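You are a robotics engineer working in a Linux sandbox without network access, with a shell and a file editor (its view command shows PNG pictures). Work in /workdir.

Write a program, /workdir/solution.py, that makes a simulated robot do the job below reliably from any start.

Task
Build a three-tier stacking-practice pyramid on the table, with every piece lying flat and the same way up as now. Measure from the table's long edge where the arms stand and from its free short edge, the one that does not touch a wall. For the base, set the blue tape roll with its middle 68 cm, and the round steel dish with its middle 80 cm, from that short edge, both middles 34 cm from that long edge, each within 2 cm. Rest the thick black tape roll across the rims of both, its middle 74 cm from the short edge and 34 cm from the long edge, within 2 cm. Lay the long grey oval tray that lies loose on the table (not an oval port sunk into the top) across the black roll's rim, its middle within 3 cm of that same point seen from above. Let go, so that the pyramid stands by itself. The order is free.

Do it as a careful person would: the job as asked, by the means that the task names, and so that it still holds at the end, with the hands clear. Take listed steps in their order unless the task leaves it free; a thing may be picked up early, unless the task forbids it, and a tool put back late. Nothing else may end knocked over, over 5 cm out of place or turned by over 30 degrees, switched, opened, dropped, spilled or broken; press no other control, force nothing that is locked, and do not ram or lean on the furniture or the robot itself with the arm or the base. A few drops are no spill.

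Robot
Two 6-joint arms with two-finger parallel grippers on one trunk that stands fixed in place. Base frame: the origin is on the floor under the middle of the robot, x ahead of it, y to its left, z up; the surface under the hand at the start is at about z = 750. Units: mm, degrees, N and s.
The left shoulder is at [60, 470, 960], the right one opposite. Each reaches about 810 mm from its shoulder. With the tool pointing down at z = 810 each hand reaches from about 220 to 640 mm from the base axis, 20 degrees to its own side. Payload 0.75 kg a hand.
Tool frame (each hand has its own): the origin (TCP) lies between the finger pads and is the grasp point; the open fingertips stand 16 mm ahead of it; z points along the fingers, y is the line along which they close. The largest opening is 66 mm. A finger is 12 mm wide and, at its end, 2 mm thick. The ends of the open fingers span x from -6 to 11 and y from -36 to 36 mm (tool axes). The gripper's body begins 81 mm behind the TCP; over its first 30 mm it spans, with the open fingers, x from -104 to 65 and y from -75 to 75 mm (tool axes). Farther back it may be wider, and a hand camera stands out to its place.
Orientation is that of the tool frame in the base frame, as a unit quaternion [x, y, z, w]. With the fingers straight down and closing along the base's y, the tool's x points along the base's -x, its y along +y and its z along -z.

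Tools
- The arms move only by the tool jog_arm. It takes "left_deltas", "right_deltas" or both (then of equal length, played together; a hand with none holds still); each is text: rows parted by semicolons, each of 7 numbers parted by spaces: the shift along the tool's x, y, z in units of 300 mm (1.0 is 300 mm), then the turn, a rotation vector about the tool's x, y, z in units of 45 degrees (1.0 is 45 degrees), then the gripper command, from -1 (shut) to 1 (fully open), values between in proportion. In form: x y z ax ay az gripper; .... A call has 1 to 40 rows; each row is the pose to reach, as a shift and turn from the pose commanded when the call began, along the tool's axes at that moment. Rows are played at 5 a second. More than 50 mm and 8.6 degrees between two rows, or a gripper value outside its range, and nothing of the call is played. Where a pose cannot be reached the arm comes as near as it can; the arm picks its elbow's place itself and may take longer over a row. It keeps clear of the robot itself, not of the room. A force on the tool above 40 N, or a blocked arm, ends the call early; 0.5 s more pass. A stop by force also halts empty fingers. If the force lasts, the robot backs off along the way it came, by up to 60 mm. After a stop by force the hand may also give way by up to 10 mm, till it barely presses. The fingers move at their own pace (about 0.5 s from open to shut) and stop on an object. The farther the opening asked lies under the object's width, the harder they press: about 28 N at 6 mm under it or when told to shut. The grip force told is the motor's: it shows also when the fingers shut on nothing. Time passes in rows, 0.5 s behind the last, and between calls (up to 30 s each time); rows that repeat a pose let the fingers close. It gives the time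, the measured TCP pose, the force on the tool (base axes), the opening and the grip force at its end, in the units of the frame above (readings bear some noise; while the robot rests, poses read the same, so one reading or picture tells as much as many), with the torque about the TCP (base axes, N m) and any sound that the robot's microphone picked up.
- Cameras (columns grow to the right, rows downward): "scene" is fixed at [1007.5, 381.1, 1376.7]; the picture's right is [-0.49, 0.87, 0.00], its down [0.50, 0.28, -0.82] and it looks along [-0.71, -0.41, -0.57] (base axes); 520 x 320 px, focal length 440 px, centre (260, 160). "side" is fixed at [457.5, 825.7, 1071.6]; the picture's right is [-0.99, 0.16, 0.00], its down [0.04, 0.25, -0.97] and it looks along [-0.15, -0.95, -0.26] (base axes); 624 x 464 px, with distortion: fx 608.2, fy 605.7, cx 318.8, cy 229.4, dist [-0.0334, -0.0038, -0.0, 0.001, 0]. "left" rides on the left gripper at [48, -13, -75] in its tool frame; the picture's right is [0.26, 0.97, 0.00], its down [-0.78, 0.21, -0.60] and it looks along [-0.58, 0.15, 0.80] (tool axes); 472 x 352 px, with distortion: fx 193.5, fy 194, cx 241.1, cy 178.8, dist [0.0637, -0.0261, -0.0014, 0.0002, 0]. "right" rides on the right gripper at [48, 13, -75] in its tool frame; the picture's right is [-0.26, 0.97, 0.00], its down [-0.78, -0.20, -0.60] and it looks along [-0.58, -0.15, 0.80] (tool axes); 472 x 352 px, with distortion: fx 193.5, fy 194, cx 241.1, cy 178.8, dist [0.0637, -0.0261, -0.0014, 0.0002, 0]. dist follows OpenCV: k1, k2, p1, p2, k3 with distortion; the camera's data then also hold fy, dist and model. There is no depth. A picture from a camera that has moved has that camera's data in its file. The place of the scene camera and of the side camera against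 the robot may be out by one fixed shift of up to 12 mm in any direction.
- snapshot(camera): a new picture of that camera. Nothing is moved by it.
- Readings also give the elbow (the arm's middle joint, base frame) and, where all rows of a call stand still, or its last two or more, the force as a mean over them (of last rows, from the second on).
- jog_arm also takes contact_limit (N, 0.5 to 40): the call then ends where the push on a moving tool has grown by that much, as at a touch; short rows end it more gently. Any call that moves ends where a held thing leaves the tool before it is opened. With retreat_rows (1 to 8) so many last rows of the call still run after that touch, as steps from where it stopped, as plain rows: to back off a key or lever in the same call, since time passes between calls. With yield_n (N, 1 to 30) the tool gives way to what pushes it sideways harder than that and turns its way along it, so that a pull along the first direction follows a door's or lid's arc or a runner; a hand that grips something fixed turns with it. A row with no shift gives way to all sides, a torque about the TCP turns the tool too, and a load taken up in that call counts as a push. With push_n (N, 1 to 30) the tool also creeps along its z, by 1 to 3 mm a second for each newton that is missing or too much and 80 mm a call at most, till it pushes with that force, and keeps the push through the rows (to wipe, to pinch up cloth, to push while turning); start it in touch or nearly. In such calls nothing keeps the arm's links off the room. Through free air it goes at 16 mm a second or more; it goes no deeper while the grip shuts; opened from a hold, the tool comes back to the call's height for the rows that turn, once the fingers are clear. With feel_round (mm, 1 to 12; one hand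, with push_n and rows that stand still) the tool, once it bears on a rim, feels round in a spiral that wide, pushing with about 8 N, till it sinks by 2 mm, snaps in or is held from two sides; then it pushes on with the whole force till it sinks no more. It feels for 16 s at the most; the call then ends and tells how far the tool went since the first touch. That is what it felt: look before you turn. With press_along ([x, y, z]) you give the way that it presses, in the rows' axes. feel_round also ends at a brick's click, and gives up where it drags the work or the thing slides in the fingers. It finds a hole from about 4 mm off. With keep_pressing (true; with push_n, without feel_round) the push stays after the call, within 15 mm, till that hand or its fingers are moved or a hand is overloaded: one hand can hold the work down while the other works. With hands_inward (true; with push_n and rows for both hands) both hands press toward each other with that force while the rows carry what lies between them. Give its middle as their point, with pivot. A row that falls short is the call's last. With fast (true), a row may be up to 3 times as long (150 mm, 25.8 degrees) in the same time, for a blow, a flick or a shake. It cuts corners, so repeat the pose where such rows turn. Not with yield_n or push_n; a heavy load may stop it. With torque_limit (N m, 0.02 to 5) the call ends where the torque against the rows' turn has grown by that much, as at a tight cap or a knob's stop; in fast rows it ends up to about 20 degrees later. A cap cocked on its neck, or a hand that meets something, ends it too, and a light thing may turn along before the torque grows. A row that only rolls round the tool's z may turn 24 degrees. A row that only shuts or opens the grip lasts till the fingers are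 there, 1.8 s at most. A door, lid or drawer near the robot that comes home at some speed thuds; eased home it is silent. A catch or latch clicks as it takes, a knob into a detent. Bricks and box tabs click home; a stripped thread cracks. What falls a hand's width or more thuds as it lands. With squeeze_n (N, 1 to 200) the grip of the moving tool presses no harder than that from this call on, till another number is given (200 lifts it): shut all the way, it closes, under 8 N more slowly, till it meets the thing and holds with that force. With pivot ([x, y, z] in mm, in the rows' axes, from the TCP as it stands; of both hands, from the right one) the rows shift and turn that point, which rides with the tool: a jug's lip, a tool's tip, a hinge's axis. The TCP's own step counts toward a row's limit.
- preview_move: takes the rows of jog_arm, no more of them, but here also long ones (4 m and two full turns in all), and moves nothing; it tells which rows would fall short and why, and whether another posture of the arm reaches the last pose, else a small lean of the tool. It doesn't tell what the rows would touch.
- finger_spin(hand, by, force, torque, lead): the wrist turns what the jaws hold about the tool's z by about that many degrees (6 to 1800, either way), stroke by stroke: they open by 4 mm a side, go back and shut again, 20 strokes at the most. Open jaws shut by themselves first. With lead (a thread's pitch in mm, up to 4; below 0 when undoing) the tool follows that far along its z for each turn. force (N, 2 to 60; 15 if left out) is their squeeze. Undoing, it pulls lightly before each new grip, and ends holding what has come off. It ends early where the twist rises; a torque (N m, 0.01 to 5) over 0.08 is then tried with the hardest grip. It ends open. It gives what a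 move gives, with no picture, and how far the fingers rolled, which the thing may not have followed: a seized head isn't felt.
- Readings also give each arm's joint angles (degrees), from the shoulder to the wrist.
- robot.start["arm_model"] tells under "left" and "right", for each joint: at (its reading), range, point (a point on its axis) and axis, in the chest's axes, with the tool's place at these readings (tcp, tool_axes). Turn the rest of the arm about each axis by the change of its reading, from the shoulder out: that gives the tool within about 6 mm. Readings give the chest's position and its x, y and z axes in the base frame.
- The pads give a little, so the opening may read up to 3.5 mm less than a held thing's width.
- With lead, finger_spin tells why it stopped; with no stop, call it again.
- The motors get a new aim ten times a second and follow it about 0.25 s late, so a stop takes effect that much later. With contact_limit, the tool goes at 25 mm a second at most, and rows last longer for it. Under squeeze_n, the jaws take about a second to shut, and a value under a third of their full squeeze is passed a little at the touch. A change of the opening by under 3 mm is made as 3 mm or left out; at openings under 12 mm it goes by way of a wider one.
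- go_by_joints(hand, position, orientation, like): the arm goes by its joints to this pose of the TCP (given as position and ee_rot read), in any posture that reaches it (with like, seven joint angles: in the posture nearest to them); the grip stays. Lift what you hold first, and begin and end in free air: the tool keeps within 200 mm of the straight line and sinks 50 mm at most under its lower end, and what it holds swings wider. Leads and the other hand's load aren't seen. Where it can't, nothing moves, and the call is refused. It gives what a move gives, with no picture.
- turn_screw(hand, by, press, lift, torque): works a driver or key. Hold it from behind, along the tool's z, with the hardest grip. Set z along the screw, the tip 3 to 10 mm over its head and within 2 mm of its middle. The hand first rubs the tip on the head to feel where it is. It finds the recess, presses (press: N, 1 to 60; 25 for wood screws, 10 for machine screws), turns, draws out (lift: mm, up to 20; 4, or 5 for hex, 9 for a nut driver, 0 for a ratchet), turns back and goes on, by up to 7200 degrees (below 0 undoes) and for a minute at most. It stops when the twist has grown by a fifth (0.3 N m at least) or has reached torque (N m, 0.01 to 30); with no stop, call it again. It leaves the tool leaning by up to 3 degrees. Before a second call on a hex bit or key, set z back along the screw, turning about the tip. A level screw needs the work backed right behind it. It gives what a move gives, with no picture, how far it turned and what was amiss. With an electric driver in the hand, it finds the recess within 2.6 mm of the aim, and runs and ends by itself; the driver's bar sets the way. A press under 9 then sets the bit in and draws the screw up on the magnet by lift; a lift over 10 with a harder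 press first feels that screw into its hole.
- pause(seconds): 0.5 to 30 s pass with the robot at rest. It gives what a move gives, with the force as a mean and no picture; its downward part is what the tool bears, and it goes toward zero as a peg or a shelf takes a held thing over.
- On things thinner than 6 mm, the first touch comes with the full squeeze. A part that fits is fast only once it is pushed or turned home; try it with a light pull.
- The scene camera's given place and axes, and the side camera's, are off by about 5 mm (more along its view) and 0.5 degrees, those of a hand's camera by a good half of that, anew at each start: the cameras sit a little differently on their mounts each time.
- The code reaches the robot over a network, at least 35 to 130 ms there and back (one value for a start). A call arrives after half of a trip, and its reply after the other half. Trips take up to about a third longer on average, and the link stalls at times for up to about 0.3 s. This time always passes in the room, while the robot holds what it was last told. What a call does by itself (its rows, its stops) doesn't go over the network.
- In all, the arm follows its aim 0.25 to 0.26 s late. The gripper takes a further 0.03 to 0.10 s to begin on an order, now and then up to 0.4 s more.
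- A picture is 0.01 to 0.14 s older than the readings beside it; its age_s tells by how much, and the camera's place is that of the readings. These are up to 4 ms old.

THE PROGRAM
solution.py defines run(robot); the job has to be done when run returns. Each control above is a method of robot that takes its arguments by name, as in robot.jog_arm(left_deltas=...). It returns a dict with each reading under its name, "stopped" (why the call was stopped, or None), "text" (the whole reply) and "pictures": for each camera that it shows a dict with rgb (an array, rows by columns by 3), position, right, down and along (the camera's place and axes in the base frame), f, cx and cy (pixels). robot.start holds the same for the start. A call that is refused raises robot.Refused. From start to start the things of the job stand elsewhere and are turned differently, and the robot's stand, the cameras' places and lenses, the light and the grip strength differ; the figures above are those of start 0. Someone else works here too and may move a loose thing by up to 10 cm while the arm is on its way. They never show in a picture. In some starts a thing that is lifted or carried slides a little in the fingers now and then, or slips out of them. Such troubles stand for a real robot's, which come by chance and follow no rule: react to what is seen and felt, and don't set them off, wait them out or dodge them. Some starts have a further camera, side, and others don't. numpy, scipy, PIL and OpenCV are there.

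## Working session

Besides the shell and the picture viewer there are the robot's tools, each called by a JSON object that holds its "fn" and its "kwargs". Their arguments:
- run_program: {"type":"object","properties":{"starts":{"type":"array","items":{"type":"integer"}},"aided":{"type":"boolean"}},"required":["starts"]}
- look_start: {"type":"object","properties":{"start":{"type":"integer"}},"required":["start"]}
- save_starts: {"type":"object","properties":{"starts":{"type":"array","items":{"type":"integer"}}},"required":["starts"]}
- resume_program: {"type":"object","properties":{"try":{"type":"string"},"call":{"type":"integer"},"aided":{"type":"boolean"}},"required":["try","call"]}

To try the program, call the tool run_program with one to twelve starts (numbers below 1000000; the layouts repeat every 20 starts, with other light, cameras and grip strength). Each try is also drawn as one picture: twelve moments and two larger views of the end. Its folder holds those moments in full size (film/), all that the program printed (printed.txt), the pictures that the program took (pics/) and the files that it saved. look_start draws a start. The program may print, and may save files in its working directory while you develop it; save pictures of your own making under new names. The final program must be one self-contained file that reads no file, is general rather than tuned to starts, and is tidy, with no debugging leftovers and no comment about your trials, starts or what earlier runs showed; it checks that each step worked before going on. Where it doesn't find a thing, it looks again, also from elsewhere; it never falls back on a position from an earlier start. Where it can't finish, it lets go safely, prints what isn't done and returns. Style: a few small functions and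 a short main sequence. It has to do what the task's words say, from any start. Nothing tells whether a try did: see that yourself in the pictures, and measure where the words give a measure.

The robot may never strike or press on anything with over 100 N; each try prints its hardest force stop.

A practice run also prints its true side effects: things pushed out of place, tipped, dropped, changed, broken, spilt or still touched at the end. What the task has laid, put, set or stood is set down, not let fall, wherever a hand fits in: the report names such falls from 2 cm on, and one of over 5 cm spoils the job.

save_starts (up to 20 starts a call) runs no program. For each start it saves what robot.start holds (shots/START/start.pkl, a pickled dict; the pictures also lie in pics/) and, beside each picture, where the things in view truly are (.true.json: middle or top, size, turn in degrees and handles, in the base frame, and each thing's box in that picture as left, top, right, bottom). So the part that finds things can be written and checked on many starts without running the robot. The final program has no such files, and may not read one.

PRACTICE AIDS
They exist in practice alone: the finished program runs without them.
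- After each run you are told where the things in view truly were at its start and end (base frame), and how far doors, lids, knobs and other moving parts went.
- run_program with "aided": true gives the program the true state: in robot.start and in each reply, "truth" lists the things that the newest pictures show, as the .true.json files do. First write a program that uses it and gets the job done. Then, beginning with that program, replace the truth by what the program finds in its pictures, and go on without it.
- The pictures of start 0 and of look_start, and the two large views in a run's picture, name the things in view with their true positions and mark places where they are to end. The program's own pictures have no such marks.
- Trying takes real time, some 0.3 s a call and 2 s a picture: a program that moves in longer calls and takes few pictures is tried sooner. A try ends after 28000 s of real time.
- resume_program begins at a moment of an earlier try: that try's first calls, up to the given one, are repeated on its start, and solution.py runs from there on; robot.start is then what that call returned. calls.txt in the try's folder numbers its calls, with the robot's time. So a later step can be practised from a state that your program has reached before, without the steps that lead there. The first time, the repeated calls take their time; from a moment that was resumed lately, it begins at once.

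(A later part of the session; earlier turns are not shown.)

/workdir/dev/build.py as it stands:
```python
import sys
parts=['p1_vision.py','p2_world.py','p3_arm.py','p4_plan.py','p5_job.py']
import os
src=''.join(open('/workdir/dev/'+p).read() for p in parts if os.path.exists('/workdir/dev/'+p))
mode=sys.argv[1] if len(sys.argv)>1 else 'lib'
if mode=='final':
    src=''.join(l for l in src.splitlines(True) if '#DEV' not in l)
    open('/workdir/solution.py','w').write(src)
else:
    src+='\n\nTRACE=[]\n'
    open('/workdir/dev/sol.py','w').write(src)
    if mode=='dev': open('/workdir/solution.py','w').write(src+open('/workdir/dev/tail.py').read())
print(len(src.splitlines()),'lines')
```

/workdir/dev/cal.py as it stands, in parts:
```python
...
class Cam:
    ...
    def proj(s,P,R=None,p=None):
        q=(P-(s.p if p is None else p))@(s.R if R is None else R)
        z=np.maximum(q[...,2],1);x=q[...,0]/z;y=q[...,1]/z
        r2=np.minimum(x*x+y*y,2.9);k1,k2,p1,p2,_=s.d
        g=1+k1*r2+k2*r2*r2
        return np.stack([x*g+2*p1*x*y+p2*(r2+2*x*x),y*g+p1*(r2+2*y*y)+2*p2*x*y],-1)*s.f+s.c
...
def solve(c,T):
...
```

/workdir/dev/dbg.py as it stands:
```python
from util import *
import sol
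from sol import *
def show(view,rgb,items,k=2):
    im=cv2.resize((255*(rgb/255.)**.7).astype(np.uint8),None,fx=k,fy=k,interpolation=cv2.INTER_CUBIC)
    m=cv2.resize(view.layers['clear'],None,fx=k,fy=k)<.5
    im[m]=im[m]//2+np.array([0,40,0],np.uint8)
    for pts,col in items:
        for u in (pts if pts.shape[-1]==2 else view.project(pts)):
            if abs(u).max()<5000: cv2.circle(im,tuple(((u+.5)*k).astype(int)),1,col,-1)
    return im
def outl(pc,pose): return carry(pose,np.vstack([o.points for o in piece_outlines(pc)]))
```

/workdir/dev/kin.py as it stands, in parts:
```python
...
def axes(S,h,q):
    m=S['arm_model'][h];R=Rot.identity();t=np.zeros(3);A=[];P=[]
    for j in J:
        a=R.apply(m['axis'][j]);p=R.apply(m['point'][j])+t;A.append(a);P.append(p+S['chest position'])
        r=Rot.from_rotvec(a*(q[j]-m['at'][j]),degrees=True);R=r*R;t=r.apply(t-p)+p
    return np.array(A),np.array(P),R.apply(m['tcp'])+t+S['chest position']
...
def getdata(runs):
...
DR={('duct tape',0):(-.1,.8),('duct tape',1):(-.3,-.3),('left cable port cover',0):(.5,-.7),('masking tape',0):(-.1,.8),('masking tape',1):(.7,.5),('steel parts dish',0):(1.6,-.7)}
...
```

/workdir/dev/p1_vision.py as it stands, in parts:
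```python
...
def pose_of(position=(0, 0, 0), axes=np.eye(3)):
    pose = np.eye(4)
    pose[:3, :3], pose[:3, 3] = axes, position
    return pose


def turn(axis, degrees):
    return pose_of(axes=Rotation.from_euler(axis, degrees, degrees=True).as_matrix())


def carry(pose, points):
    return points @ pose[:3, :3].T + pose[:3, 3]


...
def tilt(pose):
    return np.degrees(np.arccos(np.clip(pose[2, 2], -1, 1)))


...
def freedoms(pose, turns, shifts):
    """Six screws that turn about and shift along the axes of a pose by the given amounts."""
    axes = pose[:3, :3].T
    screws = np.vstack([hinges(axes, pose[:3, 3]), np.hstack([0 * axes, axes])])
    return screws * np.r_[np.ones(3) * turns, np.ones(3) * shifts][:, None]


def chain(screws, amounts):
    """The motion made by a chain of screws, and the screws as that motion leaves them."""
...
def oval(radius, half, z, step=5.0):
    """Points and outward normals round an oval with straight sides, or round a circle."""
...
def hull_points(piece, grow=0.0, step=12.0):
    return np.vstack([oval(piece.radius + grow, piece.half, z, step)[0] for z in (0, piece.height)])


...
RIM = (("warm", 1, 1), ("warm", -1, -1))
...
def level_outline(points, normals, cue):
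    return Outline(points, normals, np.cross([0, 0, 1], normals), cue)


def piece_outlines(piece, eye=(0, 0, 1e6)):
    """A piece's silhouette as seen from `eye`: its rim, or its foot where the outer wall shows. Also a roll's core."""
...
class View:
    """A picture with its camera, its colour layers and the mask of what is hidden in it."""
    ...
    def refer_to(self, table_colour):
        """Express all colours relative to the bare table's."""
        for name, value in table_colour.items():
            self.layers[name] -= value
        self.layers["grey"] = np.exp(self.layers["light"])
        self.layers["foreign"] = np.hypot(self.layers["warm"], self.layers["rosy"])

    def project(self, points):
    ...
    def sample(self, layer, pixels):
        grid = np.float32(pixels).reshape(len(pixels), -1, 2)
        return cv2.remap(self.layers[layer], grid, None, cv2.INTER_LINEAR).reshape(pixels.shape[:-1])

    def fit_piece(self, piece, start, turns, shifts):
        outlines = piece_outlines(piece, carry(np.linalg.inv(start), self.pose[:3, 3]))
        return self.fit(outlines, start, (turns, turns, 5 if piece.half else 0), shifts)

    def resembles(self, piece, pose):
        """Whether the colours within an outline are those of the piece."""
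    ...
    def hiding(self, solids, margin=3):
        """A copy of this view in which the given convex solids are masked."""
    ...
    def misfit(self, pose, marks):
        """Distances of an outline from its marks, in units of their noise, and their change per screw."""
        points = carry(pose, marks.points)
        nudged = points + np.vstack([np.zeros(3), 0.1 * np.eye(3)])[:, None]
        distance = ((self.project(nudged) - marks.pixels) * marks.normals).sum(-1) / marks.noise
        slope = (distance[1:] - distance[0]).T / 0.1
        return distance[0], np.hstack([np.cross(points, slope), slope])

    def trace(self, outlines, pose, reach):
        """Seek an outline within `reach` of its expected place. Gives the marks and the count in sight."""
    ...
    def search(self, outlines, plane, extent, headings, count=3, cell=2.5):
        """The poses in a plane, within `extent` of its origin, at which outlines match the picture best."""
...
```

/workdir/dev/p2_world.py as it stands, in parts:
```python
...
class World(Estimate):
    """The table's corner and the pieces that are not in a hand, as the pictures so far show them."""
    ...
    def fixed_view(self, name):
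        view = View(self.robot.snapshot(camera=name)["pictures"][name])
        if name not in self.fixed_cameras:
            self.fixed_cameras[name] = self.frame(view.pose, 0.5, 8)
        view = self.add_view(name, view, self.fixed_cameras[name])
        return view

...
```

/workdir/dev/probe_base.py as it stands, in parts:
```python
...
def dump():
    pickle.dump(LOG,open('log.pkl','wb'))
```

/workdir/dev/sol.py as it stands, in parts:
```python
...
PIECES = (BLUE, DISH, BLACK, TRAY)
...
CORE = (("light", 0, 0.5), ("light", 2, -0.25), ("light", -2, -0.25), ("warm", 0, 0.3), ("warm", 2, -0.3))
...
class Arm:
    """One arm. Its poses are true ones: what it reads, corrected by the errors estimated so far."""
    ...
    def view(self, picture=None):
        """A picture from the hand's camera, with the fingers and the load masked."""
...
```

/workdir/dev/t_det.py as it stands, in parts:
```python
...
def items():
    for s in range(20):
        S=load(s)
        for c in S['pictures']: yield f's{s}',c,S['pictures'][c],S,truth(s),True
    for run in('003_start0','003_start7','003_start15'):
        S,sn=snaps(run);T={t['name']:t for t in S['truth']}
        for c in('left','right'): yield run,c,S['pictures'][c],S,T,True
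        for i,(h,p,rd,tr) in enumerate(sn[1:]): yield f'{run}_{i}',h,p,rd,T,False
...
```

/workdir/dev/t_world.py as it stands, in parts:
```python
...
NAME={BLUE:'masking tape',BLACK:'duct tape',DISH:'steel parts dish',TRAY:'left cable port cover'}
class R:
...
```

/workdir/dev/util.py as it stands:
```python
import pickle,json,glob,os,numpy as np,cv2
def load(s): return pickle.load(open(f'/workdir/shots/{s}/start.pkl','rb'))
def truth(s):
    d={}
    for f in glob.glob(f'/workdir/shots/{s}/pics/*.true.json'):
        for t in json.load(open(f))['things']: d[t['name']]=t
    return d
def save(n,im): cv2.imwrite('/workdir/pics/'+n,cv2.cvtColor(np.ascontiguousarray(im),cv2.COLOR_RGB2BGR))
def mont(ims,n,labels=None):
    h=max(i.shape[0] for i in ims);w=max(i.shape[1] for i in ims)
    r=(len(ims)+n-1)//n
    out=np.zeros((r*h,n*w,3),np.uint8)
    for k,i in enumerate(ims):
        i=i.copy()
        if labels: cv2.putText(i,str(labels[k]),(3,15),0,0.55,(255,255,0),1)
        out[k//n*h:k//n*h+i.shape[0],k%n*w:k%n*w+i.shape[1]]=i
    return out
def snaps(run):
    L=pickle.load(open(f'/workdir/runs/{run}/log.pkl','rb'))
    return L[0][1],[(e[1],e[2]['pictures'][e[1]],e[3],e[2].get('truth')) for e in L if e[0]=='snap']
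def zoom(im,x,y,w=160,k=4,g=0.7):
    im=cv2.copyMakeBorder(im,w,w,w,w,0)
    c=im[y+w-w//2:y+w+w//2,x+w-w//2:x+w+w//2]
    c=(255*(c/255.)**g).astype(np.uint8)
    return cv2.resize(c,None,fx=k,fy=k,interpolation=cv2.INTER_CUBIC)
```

```bash
cd /workdir/dev && cat > d2.py <<'E'
from dbg import *
from t_world import *
run=sys.argv[1]
S,sn=snaps(run);sn=sn[1:];T={t['name']:t for t in S['truth']}
r=R();r.start=S;w=World(r);A={h:Arm(w,h) for h in('left','right')}
for h in A:A[h].view(S['pictures'][h])
ims=[]
for i in map(int,sys.argv[2:]):
  h,p,rd,_=sn[i];A[h].reading=rd;v=A[h].view(p);it=[]
  for pc in PIECES:
    o=piece_outlines(pc)
    for st in v.search(o,pose_of([*T[NAME[pc]]['centre'][:2],750]),130,np.arange(0,180,6) if pc.half else [0]):
        pose,m,q=v.fit_piece(pc,st,3,(10,10,12))
        if q>.3 and v.resembles(pc,pose):
            print(i,pc.name,pose[:3,3],'%.1f'%tilt(pose),'%.2f'%q,len(m.points),sum(len(a.points) for a in o),v.resembles(pc,pose),T[NAME[pc]]['centre'])
            it+=[(carry(pose,np.vstack([o.points for o in piece_outlines(pc,carry(np.linalg.inv(pose),v.pose[:3,3]))])),(255,0,0)),(m.pixels,(0,255,0))]
  ims.append(show(v,p['rgb'],it,2))
save('a.png',mont(ims,2))
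E
python d2.py 003_start15 0 3 7 27
```

```text
fingers 0.9852941176470589 67
fingers 0.9852941176470589 67
0 blue tape roll [366.1 228.  754.7] 6.5 1.00 120 120 True [322.0, 216.0, 762.0]
3 oval tray [ 273.5 -185.6  745.6] 1.4 0.69 31 88 True [267.0, -267.0, 761.0]
3 oval tray [ 266.3 -220.3  737. ] 11.9 0.98 46 88 True [267.0, -267.0, 761.0]
3 oval tray [ 274.1 -153.   749.6] 1.2 0.47 18 88 True [267.0, -267.0, 761.0]
27 oval tray [ 277.9 -279.3  755.1] 0.4 1.00 16 88 True [267.0, -267.0, 761.0]
27 oval tray [ 272.5 -207.2  748.7] 0.4 0.54 14 88 True [267.0, -267.0, 761.0]
27 oval tray [ 274.9 -234.7  749.4] 0.4 0.63 17 88 True [267.0, -267.0, 761.0]
```

View /workdir/pics/a.png

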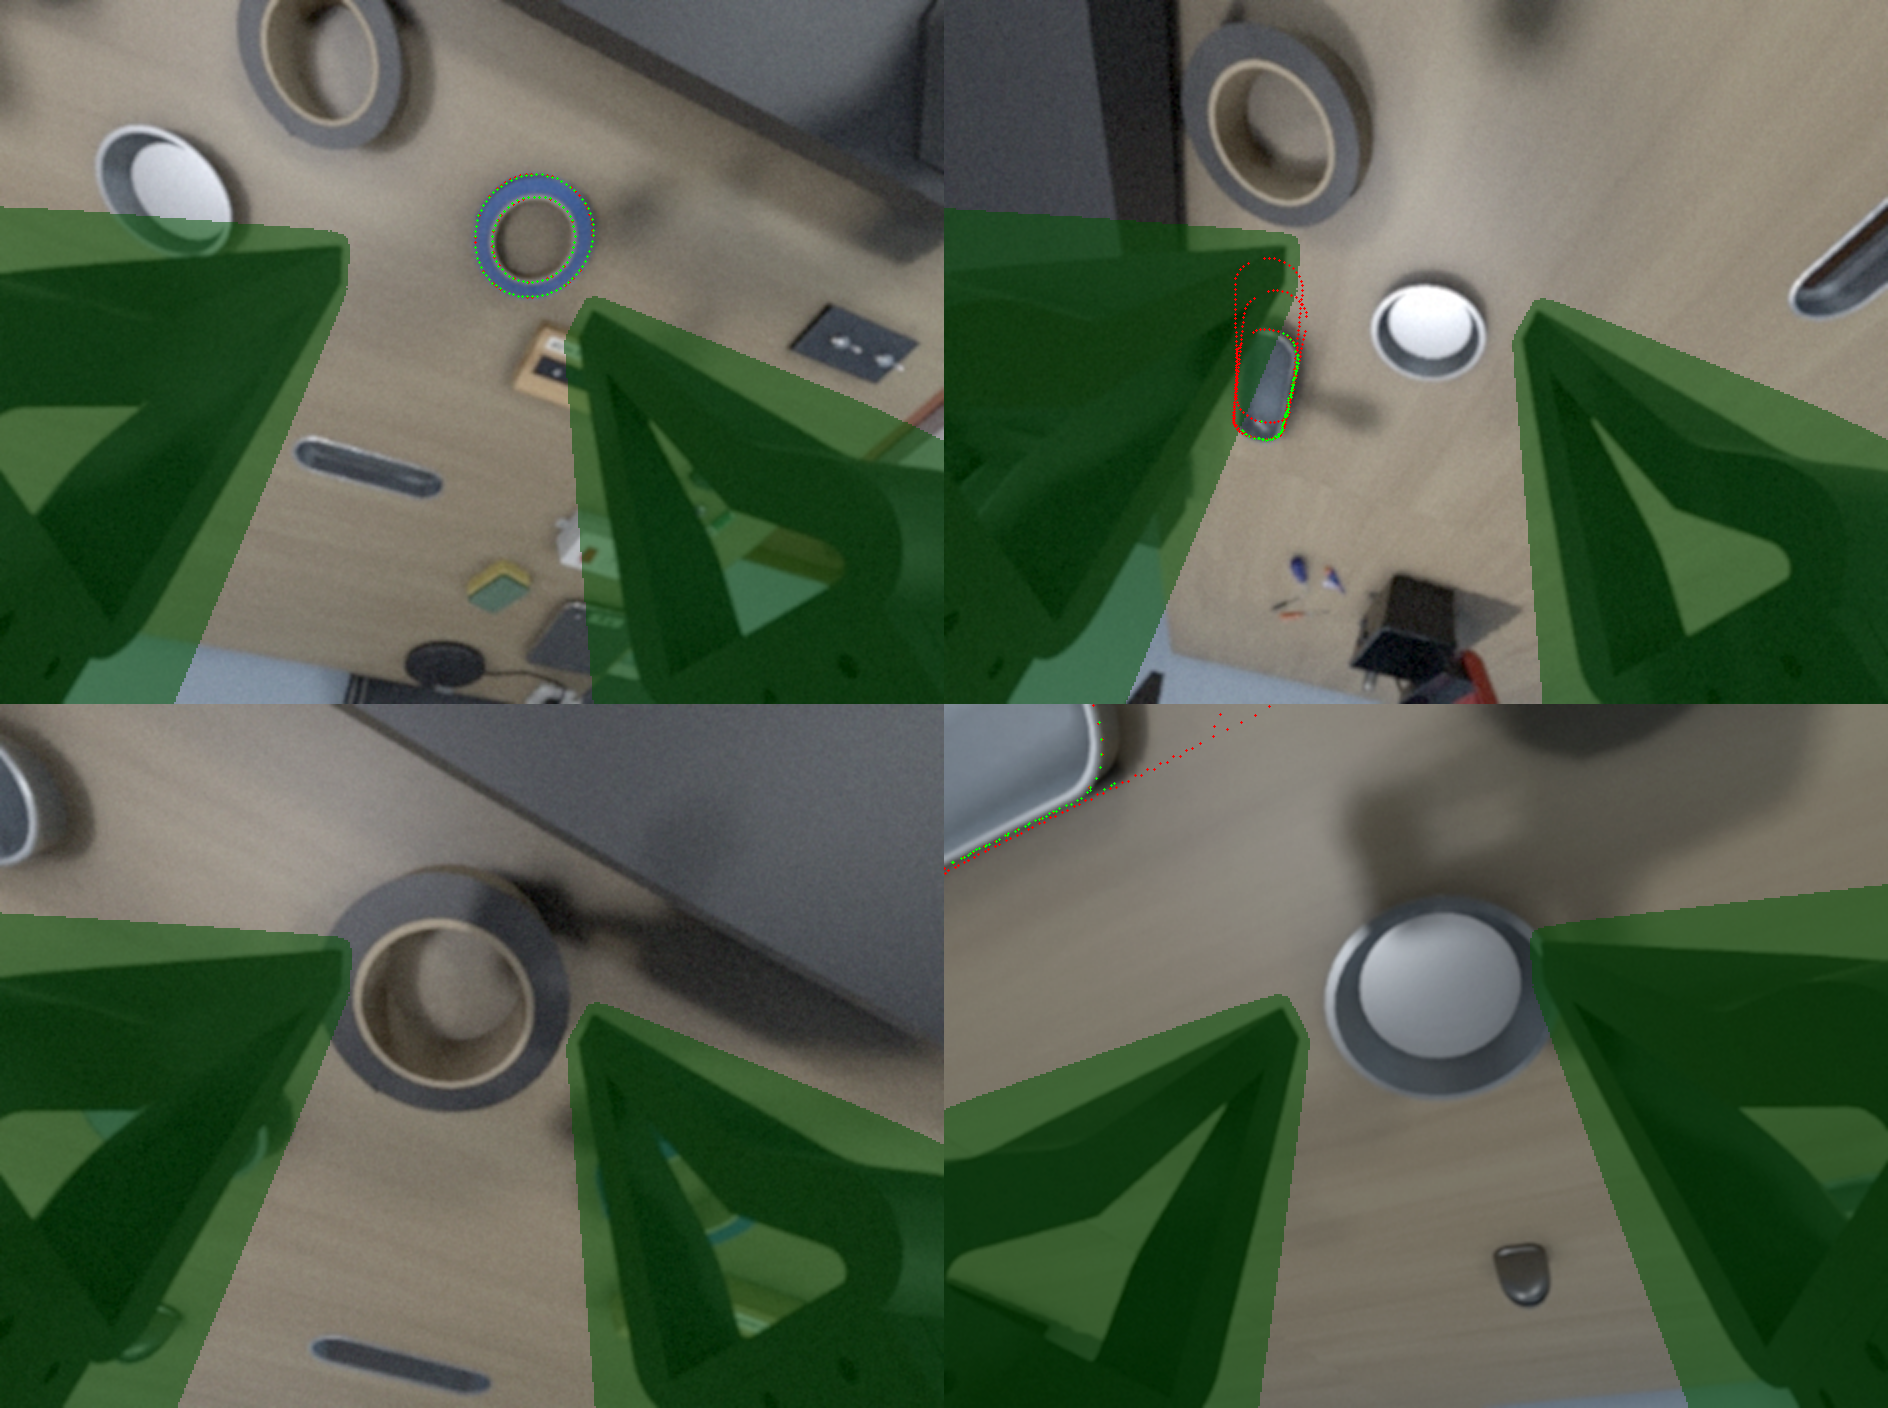

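```bash
cd /workdir/dev && cat > ds.py <<'E'
# labelled dataset: views with accurate camera poses
from dbg import *
from t_world import *
import builtins
def true_pose(T,pc):
    t=T[NAME[pc]];return pose_of([*t['centre'][:2],750])@turn('z',t['yaw'])
def refine(v,T,turns,shifts,reaches):
    base=v.pose.copy();scr=freedoms(base,turns,shifts);am=np.zeros(6)
    for reach in reaches:
        M=[]
        for pc in PIECES:
            P=true_pose(T,pc)
            vv=v.hiding(carry(true_pose(T,o),hull_points(o)) for o in PIECES if o.height>pc.height+10)
            m,_=vv.trace(piece_outlines(pc,carry(np.linalg.inv(P),v.pose[:3,3])),P,reach)
            if len(m.points)>10:M.append((P,m))
        if not M:return 0
        for _ in range(3):
            d,s=map(np.concatenate,zip(*[v.misfit(P,m) for P,m in M]));s=-s@scr.T
            wt=s.T*.3/(1+(d/min(reach,2))**2);am-=np.linalg.solve(wt@s+np.eye(6),wt@d+am);v.pose=chain(scr,am)[0]@base
    return len(M)
out=[]
for s in range(20):
    S=load(s);T=truth(s)
    for c in('scene','side'):
        r=R();r.start=S;w=World(r);v=w.fixed_view(c)
        n=refine(v,T,.5,8,(10,8,6,4,3,2,2));out.append((f's{s}',c,S['pictures'][c],v.pose,v.layers['clear']>0,w.colours[c],T,n))
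import kin
D=kin.getdata(('003_start0','003_start7','003_start15'))
for (run,h),ds in D.items():
    for d in ds:
        dr=np.array([kin.DR[k] for k in d['k']]);d['X']=d['X']+d['N']*dr[:,:1]+np.array([0,0,1])*dr[:,1:]
    def P(d,v):
        Rm,p=kin.pose(d,v[:6],v[6:12]);r=Rotation.from_rotvec(v[15:18],degrees=True);return r.as_matrix()@Rm,r.apply(p-d['P'][0])+d['P'][0]+v[12:15]
    f=lambda v:np.concatenate([((d['c'].proj(d['X'],*P(d,v))-d['q'])*d['n']).sum(1) for d in ds]+[v[:6]/3,v[6:9]/.3,v[9:12]/3,v[12:15]/5,v[15:]/.5])
    x=kin.least_squares(f,np.zeros(18),loss='soft_l1',f_scale=.5).x
    S,sn=snaps(run);sn=sn[1:];T={t['name']:t for t in S['truth']}
    r=R();r.start=S;w=World(r);A=Arm(w,h);A.view(S['pictures'][h])
    for i,(hh,p,rd,_) in enumerate(sn):
        if hh!=h:continue
        A.reading=rd;v=A.view(p);a,b,_=kin.axes(S,h,rd[h+'_joint angles'])
        Rm,pp=P(dict(c=kin.Cam(p),A=a,P=b,Rt=Rotation.from_quat(rd[h+'_ee_rot'])),x);v.pose=pose_of(pp,Rm)
        n=refine(v,T,.3,1.5,(4,3,2,2));out.append((f'{run[4:]}_{i}',h,p,v.pose,v.layers['clear']>0,w.colours[h],T,n))
pickle.dump(out,open('ds.pkl','wb'));print(len(out))
E
python ds.py | tail -1
cat > ds_stat.py <<'E'
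from dbg import *
from t_world import *
np.set_printoptions(suppress=True,precision=2,linewidth=220)
def true_pose(T,pc):
    t=T[NAME[pc]];return pose_of([*t['centre'][:2],750])@turn('z',t['yaw'])
def views():
    for tag,c,p,pose,clear,col,T,n in pickle.load(open('ds.pkl','rb')):
        v=View(p);v.pose=pose;v.layers['clear']=np.float32(clear);v.refer_to(col);yield tag,c,v,T,n,p
if __name__=='__main__':
  res={};col={}
  for tag,c,v,T,n,p in views():
    for pc in PIECES:
        P=true_pose(T,pc);vv=v.hiding(carry(true_pose(T,o),hull_points(o)) for o in PIECES if o.height>pc.height+10)
        for o in piece_outlines(pc,carry(np.linalg.inv(P),v.pose[:3,3])):
            m,ins=vv.trace([o],P,3)
            if ins<20:continue
            d=-v.misfit(P,m)[0]*m.noise;zoom=np.sqrt(np.maximum(m.noise**2-.16,1e-6))/.5
            foot=m.points[:,2]<pc.height-1
            px=v.project(carry(P,o.points));vis=vv.sample('clear',px)>.99;ft=o.points[:,2]<pc.height-1
            for f in(0,1):
                k=(pc.name,'core' if o.cue is CORE else 'foot' if f else 'rim','hand' if c in('left','right') else c)
                e=res.setdefault(k,[[],[],0]);e[0]+=list(d[foot==f]);e[1]+=list(zoom[foot==f]);e[2]+=(vis&(ft==f)).sum()
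        def ring(r,l='warm',b=0):
            px=v.project(carry(P,oval(r,pc.half,pc.height-b)[0]));x=v.sample(l,px)[vv.sample('clear',px)>.99]
            return np.median(x) if len(x)>.3*len(px) else np.nan
        f=ring(pc.radius-7);col.setdefault((pc.name,'hand' if c in('left','right') else c),[]).append([f,ring(39.4)-f,ring(.3*pc.radius,b=10)-f,ring(.55*pc.radius)-f,ring(.3*pc.radius,'light',10),ring(pc.radius-7,'light'),ring(pc.radius+8,b=pc.height)-f])
  for k,(d,z,n) in sorted(res.items()):
    d,z=np.array(d),np.array(z)
    if len(d)<20:continue
    print(k,len(d),'found %.2f'%(len(d)/max(n,1)),*['| z%.1f: %.2f+-%.2f'%(np.median(z[s]),np.median(d[s]),1.48*np.median(abs(d[s]-np.median(d[s])))) for lo,hi in((0,.4),(.4,.7),(.7,1.2),(1.2,9)) for s in[(z>lo)&(z<=hi)] if s.sum()>20])
  print('face core-f mid-f r.55-f Lmid Lface out-f')
  for k,x in sorted(col.items()): print(k,*np.nanpercentile(np.array(x),[0,5,50,95,100],axis=0).T[[0,1,2,3,4]])
E
python ds_stat.py
```

```text
142
('black tape roll', 'core', 'hand') 2091 found 0.99 | z0.3: 0.00+-0.37 | z0.6: 0.00+-0.37 | z0.8: 0.25+-0.37 | z1.3: 0.00+-0.54
('black tape roll', 'core', 'scene') 993 found 0.99 | z0.3: 0.00+-0.37 | z0.4: 0.00+-0.37
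('black tape roll', 'core', 'side') 1000 found 1.00 | z0.3: 0.00+-0.37 | z0.5: 0.00+-0.37
('black tape roll', 'foot', 'hand') 568 found 0.48 | z0.3: -2.50+-0.37 | z0.5: -1.75+-1.11 | z0.9: -1.76+-1.48 | z1.5: -1.33+-2.09
('black tape roll', 'foot', 'scene') 375 found 0.55 | z0.3: -2.00+-0.37 | z0.4: -2.00+-0.74
('black tape roll', 'foot', 'side') 401 found 0.58 | z0.3: -2.00+-0.37 | z0.5: -2.25+-0.37
('black tape roll', 'rim', 'hand') 1767 found 0.96 | z0.3: -0.25+-0.37 | z0.6: -0.50+-0.37 | z0.8: -0.25+-0.37 | z1.3: -0.36+-0.53
('black tape roll', 'rim', 'scene') 684 found 0.90 | z0.3: -0.50+-0.74 | z0.4: -0.75+-0.74
('black tape roll', 'rim', 'side') 555 found 0.74 | z0.3: 0.00+-0.74 | z0.5: -0.25+-0.74
('blue tape roll', 'core', 'hand') 2285 found 0.99 | z0.3: 0.00+-0.37 | z0.5: 0.25+-0.37 | z0.9: 0.25+-0.37 | z1.3: 0.35+-0.52
('blue tape roll', 'core', 'scene') 988 found 0.99 | z0.3: 0.00+-0.37 | z0.5: 0.25+-0.37
('blue tape roll', 'core', 'side') 988 found 1.00 | z0.3: 0.00+-0.74 | z0.5: 0.25+-0.37 | z0.8: 0.25+-0.37
('blue tape roll', 'foot', 'hand') 1248 found 0.99 | z0.3: -1.00+-0.37 | z0.5: -0.50+-0.37 | z1.0: -0.50+-0.37 | z1.4: -0.40+-0.53
('blue tape roll', 'foot', 'scene') 668 found 1.00 | z0.3: -0.75+-0.37 | z0.5: -0.50+-0.37
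('blue tape roll', 'foot', 'side') 634 found 1.00 | z0.3: -0.75+-0.37 | z0.5: -0.50+-0.37 | z0.8: -0.25+-0.37
('blue tape roll', 'rim', 'hand') 1797 found 0.99 | z0.3: 0.00+-0.37 | z0.6: 0.00+-0.37 | z0.8: 0.00+-0.37 | z1.3: 0.33+-0.49
('blue tape roll', 'rim', 'scene') 714 found 0.99 | z0.3: 0.00+-0.37 | z0.4: 0.00+-0.37
('blue tape roll', 'rim', 'side') 730 found 1.00 | z0.3: 0.00+-0.37 | z0.5: 0.00+-0.37 | z0.8: 0.25+-0.37
('oval tray', 'foot', 'hand') 432 found 0.91 | z0.3: -0.75+-0.74 | z0.5: -0.50+-1.11 | z0.8: 0.00+-0.38 | z1.3: 0.00+-0.50
('oval tray', 'foot', 'scene') 732 found 1.00 | z0.3: -1.25+-0.74 | z0.4: -0.25+-0.37
('oval tray', 'foot', 'side') 315 found 0.43 | z0.3: 0.00+-0.74 | z0.4: -1.50+-1.48 | z0.8: -0.50+-1.11
('oval tray', 'rim', 'hand') 2362 found 0.99 | z0.3: 0.00+-0.37 | z0.6: 0.00+-0.74 | z0.9: 0.00+-0.74 | z1.5: 0.00+-0.68
('oval tray', 'rim', 'scene') 1010 found 1.00 | z0.3: -0.25+-0.37 | z0.5: 0.50+-0.74
('oval tray', 'rim', 'side') 972 found 0.98 | z0.2: 0.00+-0.37 | z0.5: 0.00+-0.37 | z0.8: 0.50+-0.74
('steel dish', 'foot', 'hand') 556 found 0.66 | z0.3: -0.25+-1.11 | z0.5: 0.75+-1.11 | z0.9: 0.54+-1.05
('steel dish', 'foot', 'scene') 402 found 0.95 | z0.3: 0.50+-1.11 | z0.4: 0.50+-1.11
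('steel dish', 'foot', 'side') 174 found 0.31 | z0.3: 2.00+-0.37 | z0.5: 2.00+-0.74
('steel dish', 'rim', 'hand') 2083 found 0.98 | z0.3: 0.00+-0.37 | z0.5: 0.50+-0.74 | z0.8: 0.31+-0.65 | z1.4: 0.44+-0.88
('steel dish', 'rim', 'scene') 894 found 1.00 | z0.3: 0.25+-0.74 | z0.4: 0.50+-0.74
('steel dish', 'rim', 'side') 754 found 1.00 | z0.3: 0.00+-0.37 | z0.5: 0.50+-0.74 | z0.8: 1.00+-0.74
face core-f mid-f r.55-f Lmid Lface out-f
('black tape roll', 'hand') [-0.14 -0.13 -0.08 -0.02  0.  ] [0.2  0.21 0.27 0.32 0.34] [0.16 0.19 0.35 0.49 0.58] [0.18 0.28 0.4  0.45 0.48] [3.74 4.24 5.08 5.62 5.77]
('black tape roll', 'scene') [-0.34 -0.33 -0.28 -0.25 -0.24] [0.09 0.15 0.19 0.25 0.28] [0.25 0.28 0.37 0.49 0.52] [0.3  0.32 0.36 0.44 0.45] [-1.94 -1.9  -1.13 -0.5  -0.49]
('black tape roll', 'side') [-0.41 -0.41 -0.33 -0.26 -0.26] [0.14 0.17 0.25 0.27 0.29] [0.2  0.21 0.39 0.48 0.48] [0.26 0.26 0.39 0.44 0.45] [-1.74 -1.37 -0.85 -0.44 -0.37]
('blue tape roll', 'hand') [-1.17 -1.04 -0.85 -0.57 -0.52] [0.42 0.47 0.8  1.13 1.18] [0.59 0.63 1.1  1.37 1.46] [0.6  0.69 1.11 1.39 1.45] [4.56 4.96 5.45 5.77 5.8 ]
('blue tape roll', 'scene') [-1.25 -1.2  -0.94 -0.81 -0.66] [0.31 0.45 0.57 0.93 0.96] [0.59 0.74 0.95 1.22 1.27] [0.57 0.8  0.94 1.28 1.29] [-0.94 -0.59 -0.44 -0.21 -0.19]
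('blue tape roll', 'side') [-1.27 -1.27 -1.13 -0.88 -0.75] [0.34 0.49 0.83 1.01 1.03] [0.48 0.73 1.16 1.3  1.31] [0.63 0.82 1.22 1.32 1.34] [-1.3  -1.02 -0.65 -0.4  -0.3 ]
('oval tray', 'hand') [-0.28 -0.27 -0.22 -0.15 -0.13] [0.3  0.33 0.41 0.46 0.48] [-0.11 -0.08  0.05  0.08  0.08] [-0.08 -0.07  0.01  0.04  0.04] [5.28 5.36 5.69 6.5  6.55]
('oval tray', 'scene') [-0.48 -0.45 -0.4  -0.35 -0.35] [0.24 0.29 0.42 0.49 0.72] [-0.06 -0.06 -0.01  0.02  0.03] [-0.07 -0.06 -0.04 -0.01  0.02] [-0.71 -0.38  0.05  0.27  0.45]
('oval tray', 'side') [-0.52 -0.51 -0.42 -0.39 -0.39] [0.23 0.26 0.41 0.48 0.51] [-0.04 -0.03 -0.    0.18  0.31] [-0.08 -0.07 -0.04  0.01  0.01] [-0.44 -0.41 -0.08  0.12  0.25]
('steel dish', 'hand') [-0.21 -0.19 -0.14 -0.07 -0.06] [-0.06 -0.04 -0.    0.03  0.04] [-0.01 -0.    0.04  0.11  0.12] [-0.06 -0.05  0.03  0.09  0.1 ] [5.38 5.45 5.86 6.36 6.55]
('steel dish', 'scene') [-0.41 -0.39 -0.36 -0.33 -0.32] [-0.07 -0.07 -0.01  0.02  0.03] [0.01 0.01 0.03 0.06 0.08] [-0.06 -0.05  0.02  0.06  0.08] [-0.1  -0.04  0.11  0.47  0.59]
('steel dish', 'side') [-0.49 -0.46 -0.41 -0.37 -0.34] [-0.06 -0.06 -0.01  0.    0.  ] [-0.    0.01  0.06  0.1   0.13] [-0.06 -0.06 -0.02  0.01  0.02] [-0.25 -0.12 -0.01  0.09  0.31]
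```

```bash
cd /workdir/dev && sed -i 's/            self.layers\[name\] -= value/            self.layers[name] = self.layers[name] - value/' p1_vision.py && python build.py && python ds.py | tail -1 && python ds_stat.py | tail -13
cat > ds2.py <<'E'
from ds_stat import *
LIP=(("light",-1,.5),("light",1,-.5))
RIDGE=(("light", 0, 0.5), ("light", 2, -0.25), ("light", -2, -0.25))
cues={'rim':(RIM,0),'lip':(LIP,0),'both':(RIM+LIP,0),'ridge':(RIDGE,1.5)}
res={};crops=[]
for tag,c,v,T,n,p in views():
    for pc in PIECES:
        P=true_pose(T,pc);vv=v.hiding(carry(true_pose(T,o),hull_points(o)) for o in PIECES if o.height>pc.height+10)
        eye=carry(np.linalg.inv(P),v.pose[:3,3])
        for cn,(cue,dr) in cues.items():
            if pc.core and cn=='ridge':continue
            pts,nr=oval(pc.radius-dr,pc.half,pc.height);a=((eye-pts)*nr).sum(1)/(eye-pts)[:,2]
            for bn,(lo,hi) in enumerate(((-9,-.3),(-.3,.1),(.1,.4),(.4,.9),(.9,9))):
                s=(a>lo)&(a<=hi)
                if not s.any():continue
                m,ins=vv.trace([level_outline(pts[s],nr[s],cue)],P,3)
                e=res.setdefault((pc.name[:5],'hand' if c in('left','right') else 'fix',cn),{}).setdefault(bn,[[],0]);e[1]+=ins
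                if len(m.points):e[0]+=list(-v.misfit(P,m)[0]*m.noise)
        if not pc.core and vv.sample('clear',v.project(outl(pc,P))).mean()>.8:
            u=v.project(outl(pc,P));cx,cy=u.mean(0).astype(int);wd=int(np.ptp(u,axis=0).max()*1.3)//2*2
            crops.append(cv2.resize(zoom(p['rgb'],cx,cy,wd,2),(230,230),interpolation=cv2.INTER_CUBIC))
for k,e in sorted(res.items()):
    print('%-26s'%(k,),*['| %.2f %5.2f+-%.2f'%(len(d)/max(n,1),np.mean(d) if d else 0,np.std(d) if d else 0) for b,(d,n) in sorted(e.items())])
rng=np.random.default_rng(0)
save('a.png',mont([crops[i] for i in sorted(rng.choice(len(crops),40,replace=False))],8))
E
python ds2.py
```

```text
524 lines
142
face core-f mid-f r.55-f Lmid Lface out-f
('black tape roll', 'hand') [-0.37 -0.36 -0.33 -0.28 -0.26] [0.2  0.21 0.27 0.32 0.34] [0.16 0.19 0.35 0.49 0.58] [0.18 0.28 0.4  0.45 0.48] [-2.08 -1.35 -0.62 -0.06 -0.01]
('black tape roll', 'scene') [-0.34 -0.33 -0.28 -0.25 -0.24] [0.09 0.15 0.19 0.25 0.28] [0.25 0.28 0.37 0.49 0.52] [0.3  0.32 0.36 0.44 0.45] [-1.94 -1.9  -1.13 -0.5  -0.49]
('black tape roll', 'side') [-0.41 -0.41 -0.33 -0.26 -0.26] [0.14 0.17 0.25 0.27 0.29] [0.2  0.21 0.39 0.48 0.48] [0.26 0.26 0.39 0.44 0.45] [-1.74 -1.37 -0.85 -0.44 -0.37]
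('blue tape roll', 'hand') [-1.39 -1.29 -1.08 -0.83 -0.74] [0.42 0.47 0.8  1.13 1.18] [0.59 0.63 1.1  1.37 1.46] [0.6  0.69 1.11 1.39 1.45] [-1.07 -0.68 -0.21  0.08  0.17]
('blue tape roll', 'scene') [-1.25 -1.2  -0.94 -0.81 -0.66] [0.31 0.45 0.57 0.93 0.96] [0.59 0.74 0.95 1.22 1.27] [0.57 0.8  0.94 1.28 1.29] [-0.94 -0.59 -0.44 -0.21 -0.19]
('blue tape roll', 'side') [-1.27 -1.27 -1.13 -0.88 -0.75] [0.34 0.49 0.83 1.01 1.03] [0.48 0.73 1.16 1.3  1.31] [0.63 0.82 1.22 1.32 1.34] [-1.3  -1.02 -0.65 -0.4  -0.3 ]
('oval tray', 'hand') [-0.51 -0.51 -0.47 -0.41 -0.39] [0.3  0.33 0.41 0.46 0.48] [-0.11 -0.08  0.05  0.08  0.08] [-0.08 -0.07  0.01  0.04  0.04] [-0.51 -0.31  0.04  0.84  0.89]
('oval tray', 'scene') [-0.48 -0.45 -0.4  -0.35 -0.35] [0.24 0.29 0.42 0.49 0.72] [-0.06 -0.06 -0.01  0.02  0.03] [-0.07 -0.06 -0.04 -0.01  0.02] [-0.71 -0.38  0.05  0.27  0.45]
('oval tray', 'side') [-0.52 -0.51 -0.42 -0.39 -0.39] [0.23 0.26 0.41 0.48 0.51] [-0.04 -0.03 -0.    0.18  0.31] [-0.08 -0.07 -0.04  0.01  0.01] [-0.44 -0.41 -0.08  0.12  0.25]
('steel dish', 'hand') [-0.45 -0.43 -0.38 -0.33 -0.32] [-0.06 -0.04 -0.    0.03  0.04] [-0.01 -0.    0.04  0.11  0.12] [-0.06 -0.05  0.03  0.09  0.1 ] [-0.23 -0.18  0.2   0.66  0.79]
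('steel dish', 'scene') [-0.41 -0.39 -0.36 -0.33 -0.32] [-0.07 -0.07 -0.01  0.02  0.03] [0.01 0.01 0.03 0.06 0.08] [-0.06 -0.05  0.02  0.06  0.08] [-0.1  -0.04  0.11  0.47  0.59]
('steel dish', 'side') [-0.49 -0.46 -0.41 -0.37 -0.34] [-0.06 -0.06 -0.01  0.    0.  ] [-0.    0.01  0.06  0.1   0.13] [-0.06 -0.06 -0.02  0.01  0.02] [-0.25 -0.12 -0.01  0.09  0.31]
('black', 'fix', 'both')   | 0.77 -0.27+-1.32 | 0.79 -0.89+-1.16 | 0.94 -0.56+-0.94 | 0.99  0.22+-0.63 | 1.00  0.33+-0.44
('black', 'fix', 'lip')    | 0.52 -0.25+-1.37 | 0.21  0.33+-0.66 | 0.33  0.16+-0.66 | 0.80  0.25+-0.47 | 0.95  0.18+-0.48
('black', 'fix', 'rim')    | 0.81 -0.07+-0.87 | 0.93 -0.46+-0.65 | 0.98 -0.07+-0.64 | 0.99  0.57+-0.58 | 0.97  0.70+-0.60
('black', 'hand', 'both')  | 0.52 -1.36+-1.16 | 0.54 -0.60+-1.19 | 0.95 -0.31+-0.94 | 1.00  0.32+-0.61 | 0.99  0.40+-0.32
('black', 'hand', 'lip')   | 0.18 -1.54+-1.59 | 0.18  0.45+-1.00 | 0.46 -0.08+-0.70 | 0.87  0.24+-0.47 | 0.93  0.16+-0.46
('black', 'hand', 'rim')   | 0.95 -0.32+-0.54 | 0.99 -0.22+-0.63 | 0.99  0.03+-0.69 | 1.00  0.83+-0.67 | 0.99  0.84+-0.44
('blue ', 'fix', 'both')   | 1.00 -0.01+-0.50 | 1.00 -0.05+-0.38 | 1.00  0.46+-0.63 | 0.85  1.61+-0.85 | 0.74  1.62+-0.86
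('blue ', 'fix', 'lip')    | 0.25 -0.95+-1.63 | 0.14  0.24+-0.95 | 0.47 -0.11+-0.72 | 0.95  0.35+-0.40 | 1.00  0.42+-0.44
('blue ', 'fix', 'rim')    | 1.00  0.01+-0.41 | 1.00  0.01+-0.37 | 0.99  0.76+-0.75 | 0.68  1.93+-0.87 | 0.41  1.97+-1.24
('blue ', 'hand', 'both')  | 1.00 -0.03+-0.35 | 1.00  0.20+-0.48 | 0.95  1.43+-0.97 | 0.90  1.55+-0.96 | 0.78  1.67+-0.64
('blue ', 'hand', 'lip')   | 0.07 -1.16+-1.87 | 0.26 -0.04+-0.48 | 0.81  0.32+-0.61 | 0.94  0.63+-0.54 | 1.00  0.31+-0.47
('blue ', 'hand', 'rim')   | 1.00 -0.03+-0.31 | 1.00  0.30+-0.59 | 0.90  1.76+-1.04 | 0.49  1.82+-1.17 | 0.45  2.14+-0.62
('oval ', 'fix', 'both')   | 0.99  0.37+-0.65 | 1.00  0.46+-0.36 | 1.00  0.57+-0.43 | 1.00  0.99+-0.58 | 0.99  1.06+-0.69
('oval ', 'fix', 'lip')    | 0.68  0.41+-0.94 | 0.75  0.49+-0.42 | 0.79  0.54+-0.47 | 0.93  0.92+-0.64 | 0.96  1.02+-0.72
('oval ', 'fix', 'ridge')  | 0.95 -0.27+-0.79 | 0.96  0.08+-0.41 | 0.91  0.23+-0.46 | 0.96  0.33+-0.72 | 0.98  0.14+-0.93
('oval ', 'fix', 'rim')    | 0.99 -0.17+-0.67 | 1.00  0.17+-0.67 | 1.00  0.47+-0.88 | 0.99  1.13+-0.75 | 0.99  0.90+-1.05
('oval ', 'hand', 'both')  | 0.96  0.51+-0.96 | 0.98  0.41+-1.03 | 0.99  0.07+-0.69 | 1.02  1.03+-0.94 | 1.00  0.57+-0.57
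('oval ', 'hand', 'lip')   | 0.64  0.53+-0.95 | 0.89  0.33+-1.14 | 0.92 -0.05+-0.75 | 0.99  0.96+-1.03 | 0.97  0.56+-0.55
('oval ', 'hand', 'ridge') | 0.93  0.19+-0.90 | 0.93  0.04+-1.07 | 0.87 -0.37+-0.70 | 0.87  0.43+-0.94 | 0.93 -0.43+-0.61
('oval ', 'hand', 'rim')   | 1.00 -0.17+-0.73 | 1.00 -0.04+-0.85 | 1.00  0.33+-0.81 | 0.98  1.23+-1.00 | 0.98  0.51+-0.77
('steel', 'fix', 'both')   | 0.99  0.72+-0.89 | 0.95  1.28+-0.68 | 0.97  1.34+-0.80 | 0.96  1.65+-0.54 | 0.95  1.59+-0.56
('steel', 'fix', 'lip')    | 0.19  0.74+-0.73 | 0.30  0.96+-1.28 | 0.58  0.51+-1.63 | 0.82  1.55+-0.73 | 0.91  1.52+-0.60
('steel', 'fix', 'ridge')  | 0.80  0.78+-0.83 | 0.87  0.80+-0.66 | 0.87  0.94+-0.61 | 0.94  1.07+-0.62 | 0.92  0.78+-0.74
('steel', 'fix', 'rim')    | 1.00  0.06+-0.53 | 1.00  0.71+-0.70 | 0.97  1.22+-0.76 | 0.86  1.82+-0.64 | 0.94  1.66+-0.65
('steel', 'hand', 'both')  | 0.97  0.73+-0.83 | 0.91  1.06+-0.82 | 0.95  1.32+-0.92 | 0.94  1.64+-0.69 | 1.01  1.32+-0.67
('steel', 'hand', 'lip')   | 0.11  0.54+-0.91 | 0.46  0.82+-0.95 | 0.71  1.16+-1.09 | 0.85  1.59+-0.71 | 0.94  1.29+-0.63
('steel', 'hand', 'ridge') | 0.63  0.37+-1.00 | 0.89  0.28+-1.24 | 0.85  0.78+-0.95 | 0.92  1.09+-0.84 | 0.93  0.50+-0.94
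('steel', 'hand', 'rim')   | 1.00  0.22+-0.51 | 0.98  0.67+-0.86 | 0.95  1.33+-1.02 | 0.75  1.80+-0.85 | 1.00  1.45+-0.82
```

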